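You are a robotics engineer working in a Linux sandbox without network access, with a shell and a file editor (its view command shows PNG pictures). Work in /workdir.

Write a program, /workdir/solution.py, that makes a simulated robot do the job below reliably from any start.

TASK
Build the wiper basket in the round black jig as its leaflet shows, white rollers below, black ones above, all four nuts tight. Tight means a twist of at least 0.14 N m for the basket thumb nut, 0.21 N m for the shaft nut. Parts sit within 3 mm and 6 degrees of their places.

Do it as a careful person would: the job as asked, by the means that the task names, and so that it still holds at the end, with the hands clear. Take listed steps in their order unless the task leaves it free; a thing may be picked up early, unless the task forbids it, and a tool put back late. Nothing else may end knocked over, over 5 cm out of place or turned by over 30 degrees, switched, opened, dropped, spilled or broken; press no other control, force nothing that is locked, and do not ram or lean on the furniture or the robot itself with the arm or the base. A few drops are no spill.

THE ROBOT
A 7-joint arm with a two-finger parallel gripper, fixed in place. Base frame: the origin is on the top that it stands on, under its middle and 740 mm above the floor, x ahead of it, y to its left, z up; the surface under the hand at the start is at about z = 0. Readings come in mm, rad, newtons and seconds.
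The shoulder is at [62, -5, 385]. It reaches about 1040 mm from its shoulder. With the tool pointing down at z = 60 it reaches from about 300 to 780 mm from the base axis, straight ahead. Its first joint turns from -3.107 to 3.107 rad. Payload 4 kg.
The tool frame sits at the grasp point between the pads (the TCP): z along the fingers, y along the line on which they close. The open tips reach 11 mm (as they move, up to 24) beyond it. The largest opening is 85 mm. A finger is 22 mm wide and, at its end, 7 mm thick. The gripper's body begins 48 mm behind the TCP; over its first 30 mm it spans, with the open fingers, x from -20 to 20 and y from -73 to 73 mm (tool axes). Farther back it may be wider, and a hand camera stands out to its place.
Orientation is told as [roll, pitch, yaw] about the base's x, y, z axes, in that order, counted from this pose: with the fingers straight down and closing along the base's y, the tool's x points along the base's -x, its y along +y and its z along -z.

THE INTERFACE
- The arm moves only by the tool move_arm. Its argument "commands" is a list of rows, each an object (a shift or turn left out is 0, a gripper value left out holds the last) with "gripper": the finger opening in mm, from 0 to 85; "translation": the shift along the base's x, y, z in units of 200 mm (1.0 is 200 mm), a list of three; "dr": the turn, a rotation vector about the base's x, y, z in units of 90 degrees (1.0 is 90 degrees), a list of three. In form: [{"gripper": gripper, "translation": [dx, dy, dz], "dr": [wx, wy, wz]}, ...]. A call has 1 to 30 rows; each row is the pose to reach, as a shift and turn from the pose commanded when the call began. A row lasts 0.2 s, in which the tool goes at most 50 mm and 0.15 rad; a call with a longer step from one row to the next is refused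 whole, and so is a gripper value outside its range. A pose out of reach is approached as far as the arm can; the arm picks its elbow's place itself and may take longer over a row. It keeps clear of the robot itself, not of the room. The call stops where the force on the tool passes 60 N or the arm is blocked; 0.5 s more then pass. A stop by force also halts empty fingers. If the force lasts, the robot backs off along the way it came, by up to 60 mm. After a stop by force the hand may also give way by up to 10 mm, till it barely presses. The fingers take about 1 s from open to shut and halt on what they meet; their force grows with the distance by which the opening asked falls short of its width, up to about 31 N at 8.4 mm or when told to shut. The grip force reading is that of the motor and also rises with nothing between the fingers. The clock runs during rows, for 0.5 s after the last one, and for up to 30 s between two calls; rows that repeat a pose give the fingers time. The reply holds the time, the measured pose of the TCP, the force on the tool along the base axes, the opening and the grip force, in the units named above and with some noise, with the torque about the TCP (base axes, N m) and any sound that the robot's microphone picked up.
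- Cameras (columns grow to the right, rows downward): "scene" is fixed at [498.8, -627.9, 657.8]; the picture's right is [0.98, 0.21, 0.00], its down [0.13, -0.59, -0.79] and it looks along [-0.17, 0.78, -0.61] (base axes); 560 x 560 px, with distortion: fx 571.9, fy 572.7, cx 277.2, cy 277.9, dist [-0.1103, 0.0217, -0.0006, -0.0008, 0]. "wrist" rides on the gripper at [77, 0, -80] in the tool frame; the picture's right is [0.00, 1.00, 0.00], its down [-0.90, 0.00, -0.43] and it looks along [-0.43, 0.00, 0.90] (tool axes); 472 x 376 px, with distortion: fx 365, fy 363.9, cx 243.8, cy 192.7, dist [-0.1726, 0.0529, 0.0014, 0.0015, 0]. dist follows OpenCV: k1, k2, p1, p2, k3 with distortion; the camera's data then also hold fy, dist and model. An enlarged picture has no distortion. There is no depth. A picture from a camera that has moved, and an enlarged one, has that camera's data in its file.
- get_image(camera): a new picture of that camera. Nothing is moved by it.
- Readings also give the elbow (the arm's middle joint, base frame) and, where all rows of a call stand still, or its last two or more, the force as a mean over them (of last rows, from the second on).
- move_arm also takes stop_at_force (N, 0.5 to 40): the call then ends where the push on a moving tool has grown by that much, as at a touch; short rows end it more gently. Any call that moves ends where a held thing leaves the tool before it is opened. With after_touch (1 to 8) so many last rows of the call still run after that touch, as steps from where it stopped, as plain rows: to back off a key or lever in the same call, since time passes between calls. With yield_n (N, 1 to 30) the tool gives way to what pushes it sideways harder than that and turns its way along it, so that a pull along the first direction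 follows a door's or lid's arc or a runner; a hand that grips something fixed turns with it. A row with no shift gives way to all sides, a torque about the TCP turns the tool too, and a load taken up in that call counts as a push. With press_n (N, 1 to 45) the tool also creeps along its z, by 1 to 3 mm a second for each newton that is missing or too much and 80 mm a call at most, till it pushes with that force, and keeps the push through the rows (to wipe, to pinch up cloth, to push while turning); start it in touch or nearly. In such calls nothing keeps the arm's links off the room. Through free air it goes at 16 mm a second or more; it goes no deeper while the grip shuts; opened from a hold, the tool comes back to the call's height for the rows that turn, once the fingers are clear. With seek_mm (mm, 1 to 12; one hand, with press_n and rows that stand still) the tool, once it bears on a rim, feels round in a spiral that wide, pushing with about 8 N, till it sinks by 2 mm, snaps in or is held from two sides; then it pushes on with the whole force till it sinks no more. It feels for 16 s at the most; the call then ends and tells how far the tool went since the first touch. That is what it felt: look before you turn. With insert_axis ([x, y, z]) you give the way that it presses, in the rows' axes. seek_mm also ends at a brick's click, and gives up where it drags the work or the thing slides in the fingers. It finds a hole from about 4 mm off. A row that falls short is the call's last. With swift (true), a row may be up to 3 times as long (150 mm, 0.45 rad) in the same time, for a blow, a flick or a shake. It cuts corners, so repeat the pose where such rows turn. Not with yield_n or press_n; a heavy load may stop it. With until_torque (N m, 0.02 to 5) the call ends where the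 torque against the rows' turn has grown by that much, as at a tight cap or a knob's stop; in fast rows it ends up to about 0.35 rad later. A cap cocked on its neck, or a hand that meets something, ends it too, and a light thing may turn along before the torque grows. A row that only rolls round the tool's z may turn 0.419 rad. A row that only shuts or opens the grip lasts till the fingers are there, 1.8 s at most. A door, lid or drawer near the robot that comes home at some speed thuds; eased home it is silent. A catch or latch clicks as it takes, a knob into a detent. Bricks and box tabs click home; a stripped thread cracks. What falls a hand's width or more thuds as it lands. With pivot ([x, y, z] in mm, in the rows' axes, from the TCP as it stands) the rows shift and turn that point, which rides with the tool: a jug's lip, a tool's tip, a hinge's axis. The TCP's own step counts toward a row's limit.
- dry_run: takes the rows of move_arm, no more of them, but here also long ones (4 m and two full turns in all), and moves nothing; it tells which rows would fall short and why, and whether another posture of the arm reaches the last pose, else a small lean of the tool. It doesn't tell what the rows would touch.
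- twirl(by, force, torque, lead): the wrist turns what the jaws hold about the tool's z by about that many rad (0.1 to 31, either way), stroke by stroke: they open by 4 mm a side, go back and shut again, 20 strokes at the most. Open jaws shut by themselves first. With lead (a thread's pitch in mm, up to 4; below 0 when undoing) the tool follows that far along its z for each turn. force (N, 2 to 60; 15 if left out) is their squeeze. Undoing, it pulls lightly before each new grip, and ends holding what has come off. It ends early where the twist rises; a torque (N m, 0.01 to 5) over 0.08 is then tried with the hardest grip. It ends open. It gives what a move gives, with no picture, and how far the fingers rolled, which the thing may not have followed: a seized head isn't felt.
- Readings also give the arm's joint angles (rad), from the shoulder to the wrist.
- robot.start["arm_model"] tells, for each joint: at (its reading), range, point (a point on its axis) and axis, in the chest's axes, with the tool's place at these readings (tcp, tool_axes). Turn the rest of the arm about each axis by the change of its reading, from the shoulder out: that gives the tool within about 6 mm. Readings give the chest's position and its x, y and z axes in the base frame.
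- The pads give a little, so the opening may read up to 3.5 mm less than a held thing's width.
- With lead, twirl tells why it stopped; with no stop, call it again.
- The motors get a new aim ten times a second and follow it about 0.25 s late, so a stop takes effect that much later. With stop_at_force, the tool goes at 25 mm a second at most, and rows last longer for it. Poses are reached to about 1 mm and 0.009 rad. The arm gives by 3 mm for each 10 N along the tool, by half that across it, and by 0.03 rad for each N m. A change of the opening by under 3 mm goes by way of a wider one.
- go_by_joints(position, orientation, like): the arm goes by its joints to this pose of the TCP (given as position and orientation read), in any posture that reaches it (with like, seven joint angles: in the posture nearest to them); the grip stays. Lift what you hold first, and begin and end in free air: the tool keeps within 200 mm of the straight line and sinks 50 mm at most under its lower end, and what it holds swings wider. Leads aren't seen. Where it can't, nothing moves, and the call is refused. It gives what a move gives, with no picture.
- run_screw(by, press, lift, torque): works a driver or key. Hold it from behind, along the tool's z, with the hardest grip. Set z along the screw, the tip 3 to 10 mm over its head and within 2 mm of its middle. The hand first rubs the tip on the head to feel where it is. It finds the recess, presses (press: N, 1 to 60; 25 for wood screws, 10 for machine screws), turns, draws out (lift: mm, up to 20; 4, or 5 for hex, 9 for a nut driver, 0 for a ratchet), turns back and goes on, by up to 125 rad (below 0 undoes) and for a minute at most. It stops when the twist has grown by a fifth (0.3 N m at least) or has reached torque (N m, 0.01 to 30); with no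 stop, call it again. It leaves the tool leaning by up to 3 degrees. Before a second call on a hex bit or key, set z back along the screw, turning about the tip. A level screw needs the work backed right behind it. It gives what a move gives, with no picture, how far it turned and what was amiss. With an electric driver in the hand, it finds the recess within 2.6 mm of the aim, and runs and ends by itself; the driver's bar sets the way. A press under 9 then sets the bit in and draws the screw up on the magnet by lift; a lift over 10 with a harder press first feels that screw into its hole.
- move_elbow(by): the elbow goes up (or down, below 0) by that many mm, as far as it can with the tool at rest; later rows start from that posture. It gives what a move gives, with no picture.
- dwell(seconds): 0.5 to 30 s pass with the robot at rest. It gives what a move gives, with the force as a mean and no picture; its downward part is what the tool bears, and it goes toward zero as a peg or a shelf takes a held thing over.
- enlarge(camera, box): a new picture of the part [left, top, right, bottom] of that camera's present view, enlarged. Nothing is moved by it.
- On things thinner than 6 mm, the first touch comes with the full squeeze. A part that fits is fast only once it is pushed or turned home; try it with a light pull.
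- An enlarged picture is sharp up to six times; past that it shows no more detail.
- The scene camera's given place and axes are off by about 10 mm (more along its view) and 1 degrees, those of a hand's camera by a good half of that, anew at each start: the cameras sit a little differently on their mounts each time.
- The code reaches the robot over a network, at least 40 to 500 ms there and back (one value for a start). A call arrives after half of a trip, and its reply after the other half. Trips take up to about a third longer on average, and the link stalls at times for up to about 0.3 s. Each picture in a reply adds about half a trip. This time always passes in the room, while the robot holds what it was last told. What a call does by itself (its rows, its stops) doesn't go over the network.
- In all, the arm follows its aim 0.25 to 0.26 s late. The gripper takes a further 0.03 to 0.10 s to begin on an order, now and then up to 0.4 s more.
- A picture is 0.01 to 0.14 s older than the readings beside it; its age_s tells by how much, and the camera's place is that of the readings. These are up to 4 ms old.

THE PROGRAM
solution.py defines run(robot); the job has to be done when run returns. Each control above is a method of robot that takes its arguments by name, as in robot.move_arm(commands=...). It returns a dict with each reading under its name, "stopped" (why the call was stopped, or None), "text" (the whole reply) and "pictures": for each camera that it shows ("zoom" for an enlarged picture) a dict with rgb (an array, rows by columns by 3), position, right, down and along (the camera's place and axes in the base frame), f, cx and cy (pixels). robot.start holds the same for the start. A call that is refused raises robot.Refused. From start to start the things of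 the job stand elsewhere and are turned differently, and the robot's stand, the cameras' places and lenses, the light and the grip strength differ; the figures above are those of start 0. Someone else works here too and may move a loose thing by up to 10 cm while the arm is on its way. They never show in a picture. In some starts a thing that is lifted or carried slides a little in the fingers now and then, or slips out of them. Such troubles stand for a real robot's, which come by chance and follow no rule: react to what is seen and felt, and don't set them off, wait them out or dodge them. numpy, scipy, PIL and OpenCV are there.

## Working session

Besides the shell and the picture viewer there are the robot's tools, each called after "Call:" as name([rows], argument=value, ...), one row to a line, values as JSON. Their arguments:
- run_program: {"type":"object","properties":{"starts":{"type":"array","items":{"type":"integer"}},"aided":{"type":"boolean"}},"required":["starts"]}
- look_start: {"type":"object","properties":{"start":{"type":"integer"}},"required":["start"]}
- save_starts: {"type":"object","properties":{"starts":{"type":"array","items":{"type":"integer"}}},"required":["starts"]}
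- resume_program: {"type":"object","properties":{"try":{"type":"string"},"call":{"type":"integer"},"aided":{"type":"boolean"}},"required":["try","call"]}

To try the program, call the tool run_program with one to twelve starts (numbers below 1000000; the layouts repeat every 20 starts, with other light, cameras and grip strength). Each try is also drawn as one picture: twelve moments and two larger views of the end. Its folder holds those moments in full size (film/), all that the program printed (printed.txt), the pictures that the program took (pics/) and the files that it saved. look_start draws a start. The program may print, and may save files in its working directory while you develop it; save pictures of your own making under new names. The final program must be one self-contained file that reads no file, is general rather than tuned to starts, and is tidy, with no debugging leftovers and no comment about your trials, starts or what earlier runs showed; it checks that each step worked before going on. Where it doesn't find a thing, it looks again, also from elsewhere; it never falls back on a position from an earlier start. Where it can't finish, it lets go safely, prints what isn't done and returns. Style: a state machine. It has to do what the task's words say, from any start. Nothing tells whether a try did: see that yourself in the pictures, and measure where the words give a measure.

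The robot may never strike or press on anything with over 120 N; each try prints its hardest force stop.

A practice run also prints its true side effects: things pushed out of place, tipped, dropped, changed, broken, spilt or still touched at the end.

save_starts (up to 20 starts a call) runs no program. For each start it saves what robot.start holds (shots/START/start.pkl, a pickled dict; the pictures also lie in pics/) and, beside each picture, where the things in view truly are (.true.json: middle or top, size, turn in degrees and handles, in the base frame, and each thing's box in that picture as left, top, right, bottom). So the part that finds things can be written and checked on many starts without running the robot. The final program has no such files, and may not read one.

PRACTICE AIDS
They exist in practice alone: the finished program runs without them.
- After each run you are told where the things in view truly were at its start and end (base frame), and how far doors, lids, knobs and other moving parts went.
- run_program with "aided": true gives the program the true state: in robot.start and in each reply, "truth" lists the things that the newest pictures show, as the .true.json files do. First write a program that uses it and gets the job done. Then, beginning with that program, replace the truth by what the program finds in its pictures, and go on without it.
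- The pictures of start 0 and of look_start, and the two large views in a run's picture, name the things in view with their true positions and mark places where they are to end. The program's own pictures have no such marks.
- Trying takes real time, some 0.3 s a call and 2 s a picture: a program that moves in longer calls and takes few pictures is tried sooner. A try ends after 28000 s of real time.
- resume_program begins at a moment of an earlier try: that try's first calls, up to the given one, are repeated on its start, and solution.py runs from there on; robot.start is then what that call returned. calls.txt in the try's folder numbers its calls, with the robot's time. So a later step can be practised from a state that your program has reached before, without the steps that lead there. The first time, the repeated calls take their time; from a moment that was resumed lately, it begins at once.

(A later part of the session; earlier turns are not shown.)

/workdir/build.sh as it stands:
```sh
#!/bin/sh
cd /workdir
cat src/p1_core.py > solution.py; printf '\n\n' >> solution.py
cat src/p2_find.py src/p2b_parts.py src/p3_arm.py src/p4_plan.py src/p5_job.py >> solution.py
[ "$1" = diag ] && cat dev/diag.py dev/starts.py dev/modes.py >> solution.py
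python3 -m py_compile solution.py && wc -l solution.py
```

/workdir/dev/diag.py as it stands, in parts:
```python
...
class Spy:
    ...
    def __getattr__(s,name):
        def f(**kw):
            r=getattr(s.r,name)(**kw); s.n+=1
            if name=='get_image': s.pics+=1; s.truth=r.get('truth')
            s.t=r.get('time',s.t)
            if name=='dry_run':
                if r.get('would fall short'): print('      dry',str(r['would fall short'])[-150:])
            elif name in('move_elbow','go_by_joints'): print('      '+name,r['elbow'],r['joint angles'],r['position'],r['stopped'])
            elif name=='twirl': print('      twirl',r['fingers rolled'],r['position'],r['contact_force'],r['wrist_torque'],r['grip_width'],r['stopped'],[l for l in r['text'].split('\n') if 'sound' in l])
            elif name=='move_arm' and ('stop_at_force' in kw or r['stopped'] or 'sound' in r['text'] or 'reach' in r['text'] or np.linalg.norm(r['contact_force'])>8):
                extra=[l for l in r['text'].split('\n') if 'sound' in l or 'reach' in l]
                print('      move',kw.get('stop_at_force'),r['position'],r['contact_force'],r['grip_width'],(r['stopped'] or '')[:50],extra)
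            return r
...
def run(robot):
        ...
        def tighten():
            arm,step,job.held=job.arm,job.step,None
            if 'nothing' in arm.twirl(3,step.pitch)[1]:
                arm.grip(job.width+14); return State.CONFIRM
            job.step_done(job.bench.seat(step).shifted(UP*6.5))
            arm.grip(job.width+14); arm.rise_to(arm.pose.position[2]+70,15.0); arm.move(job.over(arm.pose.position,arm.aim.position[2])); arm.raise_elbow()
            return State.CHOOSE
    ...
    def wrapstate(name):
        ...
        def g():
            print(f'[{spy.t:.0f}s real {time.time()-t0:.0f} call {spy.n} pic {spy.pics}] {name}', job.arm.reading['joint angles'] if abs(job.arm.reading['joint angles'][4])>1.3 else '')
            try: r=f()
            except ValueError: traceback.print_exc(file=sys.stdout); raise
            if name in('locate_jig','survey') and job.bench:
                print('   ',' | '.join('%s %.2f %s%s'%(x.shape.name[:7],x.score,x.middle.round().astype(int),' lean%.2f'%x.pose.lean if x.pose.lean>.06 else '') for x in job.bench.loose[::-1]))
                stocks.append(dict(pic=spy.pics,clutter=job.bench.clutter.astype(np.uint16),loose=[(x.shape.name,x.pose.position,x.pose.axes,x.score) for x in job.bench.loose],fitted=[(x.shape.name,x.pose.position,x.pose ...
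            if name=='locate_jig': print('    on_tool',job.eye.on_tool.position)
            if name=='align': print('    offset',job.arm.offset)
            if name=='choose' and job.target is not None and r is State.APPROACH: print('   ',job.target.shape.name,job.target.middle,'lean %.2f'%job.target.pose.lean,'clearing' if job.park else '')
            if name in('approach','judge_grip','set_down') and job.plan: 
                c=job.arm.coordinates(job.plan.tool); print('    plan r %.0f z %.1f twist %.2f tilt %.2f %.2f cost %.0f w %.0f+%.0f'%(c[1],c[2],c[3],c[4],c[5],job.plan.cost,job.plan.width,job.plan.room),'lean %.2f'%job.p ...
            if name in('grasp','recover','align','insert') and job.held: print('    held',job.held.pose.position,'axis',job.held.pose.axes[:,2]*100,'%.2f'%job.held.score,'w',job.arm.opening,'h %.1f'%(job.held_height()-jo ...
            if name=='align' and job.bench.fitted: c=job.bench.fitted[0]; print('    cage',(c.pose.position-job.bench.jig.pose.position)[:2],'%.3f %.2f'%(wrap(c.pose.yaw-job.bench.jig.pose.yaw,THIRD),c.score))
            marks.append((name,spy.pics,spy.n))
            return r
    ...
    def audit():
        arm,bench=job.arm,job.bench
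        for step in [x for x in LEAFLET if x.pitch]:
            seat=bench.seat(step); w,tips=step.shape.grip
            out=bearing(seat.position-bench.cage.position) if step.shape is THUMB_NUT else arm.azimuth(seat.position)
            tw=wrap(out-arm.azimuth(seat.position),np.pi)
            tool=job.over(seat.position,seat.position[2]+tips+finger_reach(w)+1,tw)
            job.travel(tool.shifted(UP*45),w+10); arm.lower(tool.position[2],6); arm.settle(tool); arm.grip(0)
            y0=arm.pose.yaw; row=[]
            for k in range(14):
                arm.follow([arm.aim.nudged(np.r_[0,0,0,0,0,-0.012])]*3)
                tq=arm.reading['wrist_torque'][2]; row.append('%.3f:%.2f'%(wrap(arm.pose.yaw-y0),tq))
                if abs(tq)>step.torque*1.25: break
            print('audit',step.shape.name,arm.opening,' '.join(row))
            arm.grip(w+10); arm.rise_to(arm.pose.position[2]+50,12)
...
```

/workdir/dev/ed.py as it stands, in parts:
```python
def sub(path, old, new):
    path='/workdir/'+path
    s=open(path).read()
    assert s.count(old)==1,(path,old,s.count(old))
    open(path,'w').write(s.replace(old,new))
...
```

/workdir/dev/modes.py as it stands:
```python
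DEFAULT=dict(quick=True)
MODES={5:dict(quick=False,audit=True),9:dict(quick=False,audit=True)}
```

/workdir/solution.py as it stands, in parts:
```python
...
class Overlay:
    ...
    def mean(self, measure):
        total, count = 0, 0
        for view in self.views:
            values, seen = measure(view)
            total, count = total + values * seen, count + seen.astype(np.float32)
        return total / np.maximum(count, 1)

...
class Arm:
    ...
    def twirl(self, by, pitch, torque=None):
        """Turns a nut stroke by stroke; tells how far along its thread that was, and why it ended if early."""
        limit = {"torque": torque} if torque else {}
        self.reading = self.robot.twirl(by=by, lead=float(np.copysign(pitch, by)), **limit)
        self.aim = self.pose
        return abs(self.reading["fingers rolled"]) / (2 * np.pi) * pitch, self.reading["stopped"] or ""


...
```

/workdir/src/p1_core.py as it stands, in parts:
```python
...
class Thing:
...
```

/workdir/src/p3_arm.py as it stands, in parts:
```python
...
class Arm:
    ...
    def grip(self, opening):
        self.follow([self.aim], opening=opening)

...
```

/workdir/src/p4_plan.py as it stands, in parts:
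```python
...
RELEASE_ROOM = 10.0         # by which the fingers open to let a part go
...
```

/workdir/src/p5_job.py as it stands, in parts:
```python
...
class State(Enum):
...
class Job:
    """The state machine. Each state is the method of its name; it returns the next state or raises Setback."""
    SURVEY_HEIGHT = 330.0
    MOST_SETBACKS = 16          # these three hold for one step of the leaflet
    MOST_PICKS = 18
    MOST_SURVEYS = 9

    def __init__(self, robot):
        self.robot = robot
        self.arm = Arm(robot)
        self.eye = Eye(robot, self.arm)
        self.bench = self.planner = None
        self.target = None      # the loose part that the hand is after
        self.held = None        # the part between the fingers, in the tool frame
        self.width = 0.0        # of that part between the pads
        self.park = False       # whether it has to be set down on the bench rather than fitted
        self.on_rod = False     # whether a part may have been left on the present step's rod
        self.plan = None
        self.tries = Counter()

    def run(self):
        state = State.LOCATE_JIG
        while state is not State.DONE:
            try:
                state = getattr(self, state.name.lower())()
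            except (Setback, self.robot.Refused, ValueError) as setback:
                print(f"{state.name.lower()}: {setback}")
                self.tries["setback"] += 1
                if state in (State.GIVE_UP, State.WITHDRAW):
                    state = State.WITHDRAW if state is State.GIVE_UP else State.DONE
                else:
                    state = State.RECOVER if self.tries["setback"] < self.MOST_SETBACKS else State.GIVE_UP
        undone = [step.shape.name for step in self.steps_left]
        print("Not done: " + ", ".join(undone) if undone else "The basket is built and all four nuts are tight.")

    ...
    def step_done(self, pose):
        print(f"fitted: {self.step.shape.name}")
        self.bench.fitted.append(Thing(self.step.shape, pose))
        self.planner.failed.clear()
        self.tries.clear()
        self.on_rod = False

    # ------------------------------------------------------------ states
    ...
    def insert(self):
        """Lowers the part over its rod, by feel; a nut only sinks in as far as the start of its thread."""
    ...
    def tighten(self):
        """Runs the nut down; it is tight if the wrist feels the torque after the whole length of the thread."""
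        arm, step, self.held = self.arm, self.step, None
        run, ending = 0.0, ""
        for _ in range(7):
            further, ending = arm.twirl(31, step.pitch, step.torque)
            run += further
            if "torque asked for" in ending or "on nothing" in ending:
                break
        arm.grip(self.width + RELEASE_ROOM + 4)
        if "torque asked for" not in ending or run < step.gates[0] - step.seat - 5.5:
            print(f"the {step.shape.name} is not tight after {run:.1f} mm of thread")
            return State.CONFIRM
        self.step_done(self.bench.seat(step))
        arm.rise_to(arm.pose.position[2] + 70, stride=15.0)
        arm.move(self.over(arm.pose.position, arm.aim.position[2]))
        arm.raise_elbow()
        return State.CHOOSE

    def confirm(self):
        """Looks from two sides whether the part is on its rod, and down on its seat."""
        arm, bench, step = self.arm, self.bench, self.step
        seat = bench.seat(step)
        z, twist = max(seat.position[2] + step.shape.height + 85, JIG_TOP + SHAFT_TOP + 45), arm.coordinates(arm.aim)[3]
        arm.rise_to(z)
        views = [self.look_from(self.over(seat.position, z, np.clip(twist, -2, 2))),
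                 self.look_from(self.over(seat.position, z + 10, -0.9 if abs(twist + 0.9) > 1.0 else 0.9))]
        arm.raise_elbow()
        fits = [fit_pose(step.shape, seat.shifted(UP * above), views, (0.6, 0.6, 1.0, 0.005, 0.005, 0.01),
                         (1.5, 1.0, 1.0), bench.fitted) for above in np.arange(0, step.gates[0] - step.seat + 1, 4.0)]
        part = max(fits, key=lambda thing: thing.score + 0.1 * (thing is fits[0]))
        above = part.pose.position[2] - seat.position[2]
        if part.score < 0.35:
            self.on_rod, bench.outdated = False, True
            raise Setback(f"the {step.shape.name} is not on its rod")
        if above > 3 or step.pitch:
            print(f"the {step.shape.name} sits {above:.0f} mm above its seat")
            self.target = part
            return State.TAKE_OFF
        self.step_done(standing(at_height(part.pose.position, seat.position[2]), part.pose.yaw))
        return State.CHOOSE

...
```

```bash
cd /workdir; cat > dev/probe_tq.py <<'EOF'
import numpy as np
def run(robot):
    def yaw():
        T=robot.get_image(camera='wrist').get('truth') or []
        n=[t for t in T if t['centre'][2]>130 and 'nut' in t['name']]; c=[t for t in T if 'cage' in t['name']]
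        return (n[0]['yaw'],c[0]['yaw'],n[0]['centre']) if n and c else None
    def tq(n=6):
        rs=[robot.move_arm(commands=[{}]) for _ in range(n)]
        return np.mean([r['wrist_torque'][2] for r in rs]),rs[-1]
    r=robot.twirl(by=5.4,lead=1.25,torque=0.2); print(r['text']); print(yaw())
    print('open',tq(10)[0])
    r=robot.move_arm(commands=[{'gripper':0}]); print(r['text'])
    for k in range(26):
        r=robot.move_arm(commands=[{'dr':[0,0,-0.06/(np.pi/2)]}]); t0=r['wrist_torque'][2]
        t,r=tq()
        print(k,'yaw %.3f first %.2f tq %.3f'%(r['orientation'][2],t0,t),r['grip_width'],r['grip_force'],r['contact_force'],yaw())
EOF
cp dev/probe_tq.py solution.py; grep -n "twirl" runs/021_start5/calls.txt
```

```text
306:306 604.7 s twirl
307:307 675.4 s twirl
308:308 723.4 s twirl
329:329 814.6 s twirl
330:330 885.3 s twirl
331:331 922.8 s twirl
356:356 1019.6 s twirl
357:357 1090.9 s twirl
358:358 1128.9 s twirl
403:403 1261.1 s twirl
404:404 1321.6 s twirl
405:405 1384.5 s twirl
```

Call:
resume_program(try="021_start9", call=323, aided=true)

```text
start 9: the program ran to its end; ended at 989 s after 221 calls; force stops 0; side effects: wb nut1 is still touched; picture: runs/025_start9/film.png
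truly, at the start (base frame, mm): rod cage middle [754.0, 285.0, 77.0], turned -150.0 degrees; steel spider middle [585.0, 428.0, 9.0], turned -64.0 degrees; steel spider middle [454.0, 354.0, 9.0], turned 147.0 degrees; white wiper roller middle [293.0, -2.0, 25.0], turned 146.0 degrees; white wiper roller middle [299.0, -121.0, 25.0], turned -49.0 degrees; white wiper roller middle [545.0, 233.0, 25.0], turned -35.0 degrees; black wiper roller middle [487.0, 204.0, 33.0], turned 148.0 degrees; black wiper roller middle [227.0, 209.0, 25.0], turned -36.0 degrees; black wiper roller middle [470.0, 111.0, 34.0], turned -130.0 degrees; spacer tube middle [287.0, 229.0, 19.0], turned 147.0 degrees; spreader dish middle [580.0, 51.0, 7.0], turned -135.0 degrees; basket thumb nut middle [317.0, 70.0, 8.0], turned 104.0 degrees; basket thumb nut middle [571.0, 193.0, 8.0], turned 101.0 degrees; basket thumb nut middle [351.0, 246.0, 8.0], turned -118.0 degrees; shaft nut middle [398.0, 49.0, 13.0], turned 55.0 degrees; lint-free wipe carton middle [491.0, -350.0, 40.0], turned -141.0 degrees
truly, at the end (base frame, mm): rod cage middle [482.0, 155.0, 85.0], turned -136.0 degrees; steel spider middle [478.0, 175.0, 129.0], turned -16.0 degrees; steel spider middle [462.0, 160.0, 73.0], turned 104.0 degrees; white wiper roller middle [488.0, 209.0, 38.0], turned 158.0 degrees; white wiper roller middle [428.0, 151.0, 38.0], turned 1.0 degrees; white wiper roller middle [508.0, 128.0, 38.0], turned -62.0 degrees; black wiper roller middle [488.0, 210.0, 94.0], turned 166.0 degrees; black wiper roller middle [428.0, 151.0, 94.0], turned -58.0 degrees; black wiper roller middle [508.0, 128.0, 94.0], turned -161.0 degrees; spacer tube middle [474.0, 163.0, 101.0], turned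 121.0 degrees; spreader dish middle [580.0, 51.0, 7.0], turned -135.0 degrees; basket thumb nut middle [317.0, 70.0, 8.0], turned 104.0 degrees; basket thumb nut middle [508.0, 129.0, 134.0], turned 38.0 degrees; basket thumb nut middle [351.0, 246.0, 8.0], turned -118.0 degrees; shaft nut middle [398.0, 49.0, 13.0], turned 55.0 degrees; roller peg stand middle [400.0, -67.0, 11.0], turned -135.0 degrees
5.0, [508.0, 129.0, 134.0])
1 yaw 0.508 first 0.04 tq 0.002 23.4 21.9 [-0.1, 0.2, 0.1] (105.0, -135.0, [508.0, 129.0, 134.0])
2 yaw 0.456 first -0.03 tq 0.008 23.4 21.1 [0.0, 0.6, -1.0] (102.0, -135.0, [508.0, 129.0, 134.0])
3 yaw 0.393 first -0.03 tq 0.012 23.4 21.8 [-0.1, -0.6, -0.9] (98.0, -135.0, [508.0, 129.0, 134.0])
4 yaw 0.332 first 0.00 tq 0.018 23.4 22.1 [-0.4, 0.0, -0.6] (95.0, -135.0, [508.0, 129.0, 134.0])
5 yaw 0.274 first 0.03 tq 0.013 23.4 21.9 [-0.1, 0.3, 0.3] (91.0, -135.0, [508.0, 129.0, 134.0])
6 yaw 0.213 first 0.05 tq 0.003 23.4 21.8 [-0.3, 0.7, 0.3] (88.0, -135.0, [508.0, 129.0, 134.0])
7 yaw 0.150 first 0.03 tq 0.022 23.4 21.4 [0.0, 0.6, 2.7] (84.0, -135.0, [508.0, 129.0, 134.0])
8 yaw 0.092 first 0.01 tq 0.028 23.4 21.6 [-1.1, 0.9, 2.5] (81.0, -135.0, [508.0, 129.0, 134.0])
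9 yaw 0.031 first 0.00 tq 0.007 23.4 21.6 [0.1, -0.7, 3.7] (77.0, -135.0, [508.0, 129.0, 134.0])
10 yaw -0.028 first 0.00 tq 0.018 23.4 22.0 [-0.1, 0.7, 0.0] (74.0, -135.0, [508.0, 129.0, 134.0])
11 yaw -0.085 first 0.00 tq 0.012 23.4 21.9 [0.8, -0.4, -0.3] (71.0, -135.0, [508.0, 129.0, 134.0])
12 yaw -0.152 first 0.05 tq 0.013 23.4 22.2 [0.1, 0.3, -0.4] (67.0, -135.0, [508.0, 129.0, 134.0])
13 yaw -0.213 first 0.01 tq -0.002 23.4 21.5 [-0.2, 0.4, 0.0] (63.0, -135.0, [508.0, 129.0, 134.0])
14 yaw -0.272 first 0.03 tq 0.007 23.4 22.0 [0.4, 0.0, 0.0] (60.0, -135.0, [508.0, 129.0, 134.0])
15 yaw -0.332 first 0.07 tq 0.017 23.4 22.4 [0.5, 0.3, 0.1] (56.0, -135.0, [508.0, 129.0, 134.0])
16 yaw -0.389 first 0.05 tq 0.018 23.4 21.8 [0.4, 0.1, 0.2] (53.0, -135.0, [508.0, 129.0, 134.0])
17 yaw -0.447 first 0.07 tq 0.057 23.4 22.0 [-0.4, 0.2, 0.7] (50.0, -135.0, [508.0, 129.0, 134.0])
18 yaw -0.506 first 0.09 tq 0.078 23.4 21.9 [-2.9, -0.8, 0.7] (47.0, -136.0, [508.0, 128.0, 134.0])
19 yaw -0.571 first 0.12 tq 0.092 23.4 21.4 [-1.7, -0.7, -0.7] (44.0, -136.0, [507.0, 128.0, 134.0])
20 yaw -0.625 first 0.11 tq 0.117 23.4 22.1 [-1.7, -1.3, 0.5] (42.0, -136.0, [507.0, 128.0, 134.0])
21 yaw -0.689 first 0.15 tq 0.140 23.4 21.9 [-1.3, -3.3, 0.0] (39.0, -136.0, [507.0, 128.0, 134.0])
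22 yaw -0.724 first 0.22 tq 0.183 23.4 21.9 [-1.9, -2.4, 0.1] (38.0, -136.0, [507.0, 128.0, 134.0])
23 yaw -0.728 first 0.17 tq 0.180 23.4 22.5 [-1.4, -1.7, 0.0] (38.0, -136.0, [508.0, 128.0, 134.0])
24 yaw -0.728 first 0.18 tq 0.165 23.4 22.1 [-1.5, -2.1, 0.3] (38.0, -136.0, [508.0, 129.0, 134.0])
25 yaw -0.730 first 0.15 tq 0.163 23.4 21.8 [-1.1, -2.7, -0.7] (38.0, -136.0, [508.0, 129.0, 134.0])
```

```bash
cd /workdir; head -40 runs/025_start9/printed.txt | cut -c1-250; cat > dev/probe_tq2.py <<'EOF'
import numpy as np
def run(robot):
    def yaw():
        T=robot.get_image(camera='wrist').get('truth') or []
        n=[t for t in T if t['centre'][2]>130 and 'nut' in t['name']]; c=[t for t in T if 'cage' in t['name']]
        return (n[0]['yaw'],c[0]['yaw'],n[0]['centre']) if n and c else None
    r=robot.twirl(by=6.2,lead=1.25); print(r['text']); print(yaw())
    for tq,step in ((0.12,0.1),(0.16,0.1),(0.18,0.1),(0.18,0.1),(0.2,0.1),(0.22,0.1),(0.25,0.1),(0.18,0.2),(0.2,0.2),(0.22,0.2),(0.25,0.2),(0.3,0.2)):
        r=robot.move_arm(commands=[{'gripper':0}]); y0=r['orientation'][2]
        n=int(round(1.0/step))
        r=robot.move_arm(commands=[{'dr':[0,0,-step*(k+1)/(np.pi/2)]} for k in range(n)],until_torque=tq)
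        print(tq,step,'rolled %.3f'%(r['orientation'][2]-y0),r['wrist_torque'],r['stopped'],r['joint angles'],yaw())
        back=y0-r['orientation'][2]
        robot.move_arm(commands=[{'gripper':36}])
        r=robot.move_arm(commands=[{'dr':[0,0,back*(k+1)/4/(np.pi/2)]} for k in range(4)])
EOF
cp dev/probe_tq2.py solution.py
```

```text
time: 771.6
position: [508.4, 128.6, 156.8]
orientation: [0.01, -0.017, 0.63]
contact_force: [0.4, -0.5, 0.0]
mean force: [0.01, 0.08, 0.06]
wrist_torque: [-0.01, 0.02, 0.02]
grip_width: 35.9
grip_force: 0.0
joint angles: [0.698, 0.764, 0.674, 1.799, -0.667, 0.806, -2.194]
elbow: [292.4, 183.7, 686.2]
chest position: [0.0, 0.1, 384.8]
chest axes: [[1.0, 0.0, 0.0], [0.0, 1.0, 0.0], [0.0, 0.0, 1.0]]
fingers rolled: 5.393
strokes: 3
(112.0, -135.0, [508.0, 129.0, 134.0])
open -0.003999999999999999
time: 783.9
position: [508.4, 128.6, 156.8]
orientation: [0.01, -0.017, 0.63]
contact_force: [1.0, 0.0, -0.2]
mean force: [0.27, 0.15, -0.23]
wrist_torque: [-0.03, 0.0, -0.02]
grip_width: 23.4
grip_force: 21.8
joint angles: [0.698, 0.764, 0.674, 1.799, -0.667, 0.806, -2.196]
elbow: [292.4, 183.7, 686.2]
joints allow a turn about the tool's z of: [1.222, -6.283]
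chest position: [0.0, 0.1, 384.8]
chest axes: [[1.0, 0.0, 0.0], [0.0, 1.0, 0.0], [0.0, 0.0, 1.0]]
0 yaw 0.574 first 0.05 tq -0.003 23.4 22.0 [-0.9, 0.3, 0.2] (109.0, -135.0, [508.0, 129.0, 134.0])
1 yaw 0.508 first 0.04 tq 0.002 23.4 21.9 [-0.1, 0.2, 0.1] (105.0, -135.0, [508.0, 129.0, 134.0])
2 yaw 0.456 first -0.03 tq 0.008 23.4 21.1 [0.0, 0.6, -1.0] (102.0, -135.0, [508.0, 129.0, 134.0])
3 yaw 0.393 first -0.03 tq 0.012 23.4 21.8 [-0.1, -0.6, -0.9] (98.0, -135.0, [508.0, 129.0, 134.0])
4 yaw 0.332 first 0.00 tq 0.018 23.4 22.1 [-0.4, 0.0, -0.6] (95.0, -135.0, [508.0, 129.0, 134.0])
5 yaw 0.274 first 0.03 tq 0.013 23.4 21.9 [-0.1, 0.3, 0.3] (91.0, -135.0, [508.0, 129.0, 134.0])
6 yaw 0.213 first 0.05 tq 0.003 23.4 21.8 [-0.3, 0.7, 0.3] (88.0, -135.0, [508.0, 129.0, 134.0])
7 yaw 0.150 first 0.03 tq 0.022 23.4 21.4 [0.0, 0.6, 2.7] (84.0, -135.0, [508.0, 129.0, 134.0])
8 yaw 0.092 first 0.01 tq 0.028 23.4 21.6 [-1.1, 0.9, 2.5] (81.0, -135.0, [508.0, 129.0, 134.0])
9 yaw 0.031 first 0.00 tq 0.007 23.4 21.6 [0.1, -0.7, 3.7] (77.0, -135.0, [508.0, 129.0, 134.0])
10 yaw -0.028 first 0.00 tq 0.018 23.4 22.0 [-0.1, 0.7, 0.0] (74.0, -135.0, [508.0, 129.0, 134.0])
```

Call:
resume_program(try="021_start9", call=323, aided=true)

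```text
start 9: the program ran to its end; ended at 853 s after 62 calls; force stops 0; side effects: none; picture: runs/026_start9/film.png
truly, at the start (base frame, mm): rod cage middle [754.0, 285.0, 77.0], turned -150.0 degrees; steel spider middle [585.0, 428.0, 9.0], turned -64.0 degrees; steel spider middle [454.0, 354.0, 9.0], turned 147.0 degrees; white wiper roller middle [293.0, -2.0, 25.0], turned 146.0 degrees; white wiper roller middle [299.0, -121.0, 25.0], turned -49.0 degrees; white wiper roller middle [545.0, 233.0, 25.0], turned -35.0 degrees; black wiper roller middle [487.0, 204.0, 33.0], turned 148.0 degrees; black wiper roller middle [227.0, 209.0, 25.0], turned -36.0 degrees; black wiper roller middle [470.0, 111.0, 34.0], turned -130.0 degrees; spacer tube middle [287.0, 229.0, 19.0], turned 147.0 degrees; spreader dish middle [580.0, 51.0, 7.0], turned -135.0 degrees; basket thumb nut middle [317.0, 70.0, 8.0], turned 104.0 degrees; basket thumb nut middle [571.0, 193.0, 8.0], turned 101.0 degrees; basket thumb nut middle [351.0, 246.0, 8.0], turned -118.0 degrees; shaft nut middle [398.0, 49.0, 13.0], turned 55.0 degrees; lint-free wipe carton middle [491.0, -350.0, 40.0], turned -141.0 degrees
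truly, at the end (base frame, mm): rod cage middle [482.0, 155.0, 85.0], turned -136.0 degrees; steel spider middle [478.0, 175.0, 129.0], turned -16.0 degrees; steel spider middle [462.0, 160.0, 73.0], turned 104.0 degrees; white wiper roller middle [488.0, 209.0, 38.0], turned 158.0 degrees; white wiper roller middle [428.0, 151.0, 38.0], turned 1.0 degrees; white wiper roller middle [508.0, 128.0, 38.0], turned -62.0 degrees; black wiper roller middle [488.0, 210.0, 94.0], turned 167.0 degrees; black wiper roller middle [428.0, 151.0, 94.0], turned -58.0 degrees; black wiper roller middle [508.0, 129.0, 94.0], turned -160.0 degrees; spreader dish middle [580.0, 51.0, 7.0], turned -135.0 degrees; basket thumb nut middle [317.0, 70.0, 8.0], turned 104.0 degrees; basket thumb nut middle [508.0, 129.0, 134.0], turned 30.0 degrees; basket thumb nut middle [351.0, 246.0, 8.0], turned -118.0 degrees; shaft nut middle [398.0, 49.0, 13.0], turned 55.0 degrees; roller peg stand middle [400.0, -67.0, 11.0], turned -135.0 degrees; wiper basket leaflet middle [696.0, -82.0, 133.0], turned -134.0 degrees
[508.0, 129.0, 134.0])
0.12 0.1 rolled -0.337 [0.01, 0.05, -0.12] stopped in row 5: the torque grew by the amount asked; the commanded pose is now the measured one [0.927, 0.962, 1.124, 1.81, -1.019, 1.072, -3.067] (45.0, -135.0, [508.0, 129.0, 134.0])
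0.16 0.1 rolled -0.429 [0.0, 0.01, -0.06] stopped in row 6: the torque grew by the amount asked; the commanded pose is now the measured one [0.988, 1.082, 1.307, 1.815, -1.15, 1.229, -3.061] (41.0, -136.0, [507.0, 128.0, 134.0])
0.18 0.1 rolled -0.056 [-0.03, 0.02, -0.03] stopped in row 2: the torque grew by the amount asked; the commanded pose is now the measured one [0.967, 1.04, 1.244, 1.81, -1.105, 1.18, -2.71] (40.0, -136.0, [507.0, 128.0, 134.0])
0.18 0.1 rolled -0.049 [-0.04, 0.03, 0.05] stopped in row 2: the torque grew by the amount asked; the commanded pose is now the measured one [0.963, 1.037, 1.236, 1.806, -1.098, 1.175, -2.71] (36.0, -136.0, [507.0, 128.0, 134.0])
0.2 0.1 rolled -0.056 [-0.05, 0.04, 0.02] stopped in row 3: the torque grew by the amount asked; the commanded pose is now the measured one [0.963, 1.035, 1.234, 1.805, -1.093, 1.171, -2.724] (35.0, -136.0, [507.0, 128.0, 134.0])
0.22 0.1 rolled -0.076 [-0.06, 0.04, 0.03] stopped in row 3: the torque grew by the amount asked; the commanded pose is now the measured one [0.96, 1.033, 1.229, 1.799, -1.087, 1.169, -2.758] (34.0, -136.0, [507.0, 128.0, 134.0])
0.25 0.1 rolled -0.547 [-0.06, 0.01, 0.08] None [1.0, 1.557, 1.864, 1.806, -1.496, 1.852, -3.061] (33.0, -136.0, [507.0, 128.0, 134.0])
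0.18 0.2 rolled -0.073 [-0.01, 0.0, -0.15] stopped in row 2: the torque grew by the amount asked; the commanded pose is now the measured one [1.014, 1.445, 1.733, 1.799, -1.419, 1.71, -2.601] (30.0, -136.0, [507.0, 128.0, 134.0])
0.2 0.2 rolled -0.137 [0.03, 0.02, 0.01] stopped in row 3: the torque grew by the amount asked; the commanded pose is now the measured one [1.019, 1.442, 1.731, 1.803, -1.414, 1.703, -2.67] (29.0, -136.0, [507.0, 128.0, 134.0])
0.22 0.2 rolled -0.181 [-0.02, 0.01, 0.0] stopped in row 3: the torque grew by the amount asked; the commanded pose is now the measured one [1.019, 1.443, 1.731, 1.801, -1.412, 1.702, -2.716] (29.0, -136.0, [507.0, 128.0, 134.0])
0.25 0.2 rolled -0.539 [0.02, -0.02, 0.02] None [0.998, 1.567, 1.874, 1.803, -1.501, 1.868, -3.061] (30.0, -136.0, [508.0, 129.0, 134.0])
0.3 0.2 rolled -0.536 [0.03, -0.03, -0.01] None [0.988, 1.602, 1.916, 1.801, -1.525, 1.918, -3.056] (30.0, -136.0, [508.0, 129.0, 134.0])
```

```bash
cd /workdir; cat > solution.py <<'EOF'
import numpy as np
def run(robot):
    def yaw():
        T=robot.get_image(camera='wrist').get('truth') or []
        n=[t for t in T if t['centre'][2]>130 and 'nut' in t['name']]; c=[t for t in T if 'cage' in t['name']]
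        return (n[0]['yaw'],c[0]['yaw'],n[0]['centre']) if n and c else None
    r=robot.twirl(by=31,lead=1.25,torque=0.4); print(r['text']); print(yaw())
    r=robot.twirl(by=31,lead=1.25,torque=0.2); print(r['text']); print(yaw())
EOF
grep -n "LEAFLET" -B22 -A14 src/p1_core.py | sed -n 1,70p
```

```text
265-SURFACE = {shape: surface_points(shape) for shape in [*KIT, JIG]}
266-
267-
268-@cache
269-def resting(shape, lean):
270-    """The shape's pose when it leans toward x and rests on z = 0 with its middle over the origin."""
271-    axes = turn([0, lean, 0])
272-    lowest = (SURFACE[shape] @ axes.T)[:, 2].min() if lean else 0.0
273-    return Pose(np.array([-np.sin(lean) * shape.height / 2, 0, -lowest]), axes)
274-
275-
276-@dataclass(eq=False)
277-class Step:
278-    """A step of the leaflet; heights count from the cage's foot."""
279-    shape: Shape
280-    place: tuple            # x and y in the cage's frame
281-    seat: float             # where the part's foot belongs
282-    gates: tuple            # the tops of the pins or rods that it has to slip over
283-    pitch: float = 0.0      # of a nut's thread
284-    torque: float = 0.0     # N m that a nut is tightened with
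285-
286-
287:LEAFLET = ([Step(CAGE, MIDDLE, 0, (10,))]
288-           + [Step(WHITE_ROLLER, rod, 5, (ROD_TOP,)) for rod in RODS]
289-           + [Step(SPIDER, MIDDLE, 56.5, (SHAFT_TOP, ROD_TOP)), Step(SPACER, MIDDLE, 73.5, (SHAFT_TOP,))]
290-           + [Step(BLACK_ROLLER, rod, 61.5, (ROD_TOP,)) for rod in RODS]
291-           + [Step(SPIDER, MIDDLE, 112.5, (SHAFT_TOP, ROD_TOP))]
292-           + [Step(THUMB_NUT, rod, 117.5, (ROD_TOP,), pitch=1.25, torque=0.2) for rod in RODS]
293-           + [Step(DISH, MIDDLE, 129.5, (SHAFT_TOP,)),
294-              Step(SHAFT_NUT, MIDDLE, 143.5, (SHAFT_TOP,), pitch=1.5, torque=0.3)])
295-
296-
297-# ---------------------------------------------------------------- the hand
298-
299-TOOL_DOWN = np.diag([-1.0, 1.0, -1.0])
300-FULLY_OPEN = 85.0
301-PALM = 48.0
```

Call:
resume_program(try="021_start9", call=323, aided=true)

```text
start 9: the program ran to its end; ended at 847 s after 4 calls; force stops 0; side effects: none; picture: runs/027_start9/film.png
truly, at the start (base frame, mm): rod cage middle [754.0, 285.0, 77.0], turned -150.0 degrees; steel spider middle [585.0, 428.0, 9.0], turned -64.0 degrees; steel spider middle [454.0, 354.0, 9.0], turned 147.0 degrees; white wiper roller middle [293.0, -2.0, 25.0], turned 146.0 degrees; white wiper roller middle [299.0, -121.0, 25.0], turned -49.0 degrees; white wiper roller middle [545.0, 233.0, 25.0], turned -35.0 degrees; black wiper roller middle [487.0, 204.0, 33.0], turned 148.0 degrees; black wiper roller middle [227.0, 209.0, 25.0], turned -36.0 degrees; black wiper roller middle [470.0, 111.0, 34.0], turned -130.0 degrees; spacer tube middle [287.0, 229.0, 19.0], turned 147.0 degrees; spreader dish middle [580.0, 51.0, 7.0], turned -135.0 degrees; basket thumb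 nut middle [317.0, 70.0, 8.0], turned 104.0 degrees; basket thumb nut middle [571.0, 193.0, 8.0], turned 101.0 degrees; basket thumb nut middle [351.0, 246.0, 8.0], turned -118.0 degrees; shaft nut middle [398.0, 49.0, 13.0], turned 55.0 degrees; lint-free wipe carton middle [491.0, -350.0, 40.0], turned -141.0 degrees
truly, at the end (base frame, mm): rod cage middle [482.0, 154.0, 85.0], turned -136.0 degrees; steel spider middle [478.0, 174.0, 129.0], turned -16.0 degrees; steel spider middle [462.0, 160.0, 73.0], turned 103.0 degrees; white wiper roller middle [488.0, 209.0, 38.0], turned 158.0 degrees; white wiper roller middle [428.0, 151.0, 38.0], turned 1.0 degrees; white wiper roller middle [507.0, 128.0, 38.0], turned -62.0 degrees; black wiper roller middle [488.0, 209.0, 94.0], turned 166.0 degrees; black wiper roller middle [428.0, 151.0, 94.0], turned -58.0 degrees; black wiper roller middle [508.0, 128.0, 94.0], turned -161.0 degrees; spacer tube middle [474.0, 163.0, 101.0], turned 121.0 degrees; spreader dish middle [580.0, 51.0, 7.0], turned -135.0 degrees; basket thumb nut middle [317.0, 70.0, 8.0], turned 104.0 degrees; basket thumb nut middle [507.0, 128.0, 134.0], turned 29.0 degrees; basket thumb nut middle [351.0, 246.0, 8.0], turned -118.0 degrees; shaft nut middle [398.0, 49.0, 13.0], turned 55.0 degrees; roller peg stand middle [400.0, -67.0, 11.0], turned -135.0 degrees
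time: 801.1
position: [507.9, 128.0, 156.4]
orientation: [0.008, -0.007, -0.264]
contact_force: [0.4, -0.5, 0.0]
mean force: [0.04, 0.05, 0.13]
wrist_torque: [-0.01, 0.02, 0.02]
grip_width: 35.9
grip_force: 0.0
joint angles: [0.827, 0.845, 0.897, 1.805, -0.84, 0.913, -2.948]
elbow: [283.4, 228.7, 661.2]
chest position: [0.0, 0.1, 384.8]
chest axes: [[1.0, 0.0, 0.0], [0.0, 1.0, 0.0], [0.0, 0.0, 1.0]]
fingers rolled: 12.566
strokes: 5
(30.0, -136.0, [507.0, 128.0, 134.0])
time: 846.0
position: [507.5, 127.4, 155.8]
orientation: [-0.009, -0.005, 2.274]
contact_force: [0.0, 0.2, -0.1]
mean force: [-0.24, -0.07, -0.09]
wrist_torque: [0.02, 0.01, -0.01]
grip_width: 35.9
grip_force: 0.0
joint angles: [0.431, 0.691, 0.243, 1.785, -0.257, 0.691, -0.911]
elbow: [308.7, 106.6, 709.0]
chest position: [0.0, 0.1, 384.8]
chest axes: [[1.0, 0.0, 0.0], [0.0, 1.0, 0.0], [0.0, 0.0, 1.0]]
fingers rolled: 3.386
strokes: 5
stopped: the twist at the wrist rose to the torque asked for
(29.0, -136.0, [507.0, 128.0, 134.0])
```

```bash
cd /workdir; cat dev/ed.py; python3 - <<'EOF'
import sys; sys.path.insert(0,'dev')
from ed import *
sub('src/p1_core.py','''    torque: float = 0.0     # N m that a nut is tightened with''','''    tight: float = 0.0      # N m at which a nut counts as tight''')
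sub('src/p1_core.py','pitch=1.25, torque=0.2)','pitch=1.25, tight=0.14)')
sub('src/p1_core.py','pitch=1.5, torque=0.3)','pitch=1.5, tight=0.21)')
sub('src/p5_job.py','''        for _ in range(7):
            further, ending = arm.twirl(31, step.pitch, step.torque)
            run += further
            if "torque asked for" in ending or "on nothing" in ending:
                break
        arm.grip(self.width + RELEASE_ROOM + 4)
        if "torque asked for" not in ending or run < step.gates[0] - step.seat - 5.5:
            print(f"the {step.shape.name} is not tight after {run:.1f} mm of thread")
            return State.CONFIRM
''','''        for margin in self.TORQUE_MARGINS:
            further, ending = arm.twirl(31, step.pitch, margin * step.tight)
            run += further
            if "torque asked for" in ending or "on nothing" in ending:
                break
        self.torque_felt = "torque asked for" in ending
        arm.grip(self.width + RELEASE_ROOM + 4)
        if not self.torque_felt or run < step.gates[0] - step.seat - 5.5:
            print(f"the {step.shape.name} is in doubt after {run:.1f} mm of thread")
            return State.CONFIRM
''')
sub('src/p5_job.py','''        run, ending = 0.0, ""
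''','''        run = 0.0
''')
sub('src/p5_job.py','''    MOST_SURVEYS = 9
''','''    MOST_SURVEYS = 9
    TORQUE_MARGINS = (1.43, 1.43, 1.43, 1.43, 1.3, 1.2, 1.15)       # less is asked in the end, for a weak grip
''')
sub('src/p5_job.py','''        self.plan = None
        self.tries = Counter()
''','''        self.torque_felt = False        # on the present step's nut
        self.plan = None
        self.tries = Counter()
        self.slack = []         # nuts that are down on their seats, but on which the fingers slid
''')
sub('src/p5_job.py','''        undone = [step.shape.name for step in self.steps_left]
''','''        undone = [f"tightening a {name}" for name in self.slack] + [step.shape.name for step in self.steps_left]
''')
sub('src/p5_job.py','''        self.bench.fitted.append(Thing(self.step.shape, pose))
        self.planner.failed.clear()
        self.tries.clear()
        self.on_rod = False
''','''        if self.step.pitch and not self.torque_felt:
            self.slack.append(self.step.shape.name)
        self.bench.fitted.append(Thing(self.step.shape, pose))
        self.planner.failed.clear()
        self.tries.clear()
        self.on_rod = self.torque_felt = False
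''')
sub('src/p5_job.py','''        if above > 3 or step.pitch:
''','''        if above > (1.8 if step.pitch else 3):
''')
EOF
sed -i 's/step.torque\*1.25/step.tight*1.8/' dev/diag.py
sed -i "s/if 'nothing' in arm.twirl(3,step.pitch)\[1\]:/job.torque_felt=True\n            if 'nothing' in arm.twirl(3,step.pitch)[1]:/" dev/diag.py
sed -i "s/print('      twirl',r\['fingers rolled'\]/print('      twirl',kw.get('torque'),r['fingers rolled']/" dev/diag.py
sed -i "s/'w',job.arm.opening,/'w',job.arm.opening,job.arm.reading['grip_force'],/" dev/diag.py
printf 'DEFAULT=dict(quick=True)\nMODES={}\n' > dev/modes.py; ./build.sh diag
```

```text
def sub(path, old, new):
    path='/workdir/'+path
    s=open(path).read()
    assert s.count(old)==1,(path,old,s.count(old))
    open(path,'w').write(s.replace(old,new))
def between(path, start, end, new):
    path='/workdir/'+path
    s=open(path).read()
    assert s.count(start)==1,(path,start,s.count(start))
    i=s.index(start); j=s.index(end,i+1) if end else len(s)
    open(path,'w').write(s[:i]+new+s[j:])
1863 solution.py
```

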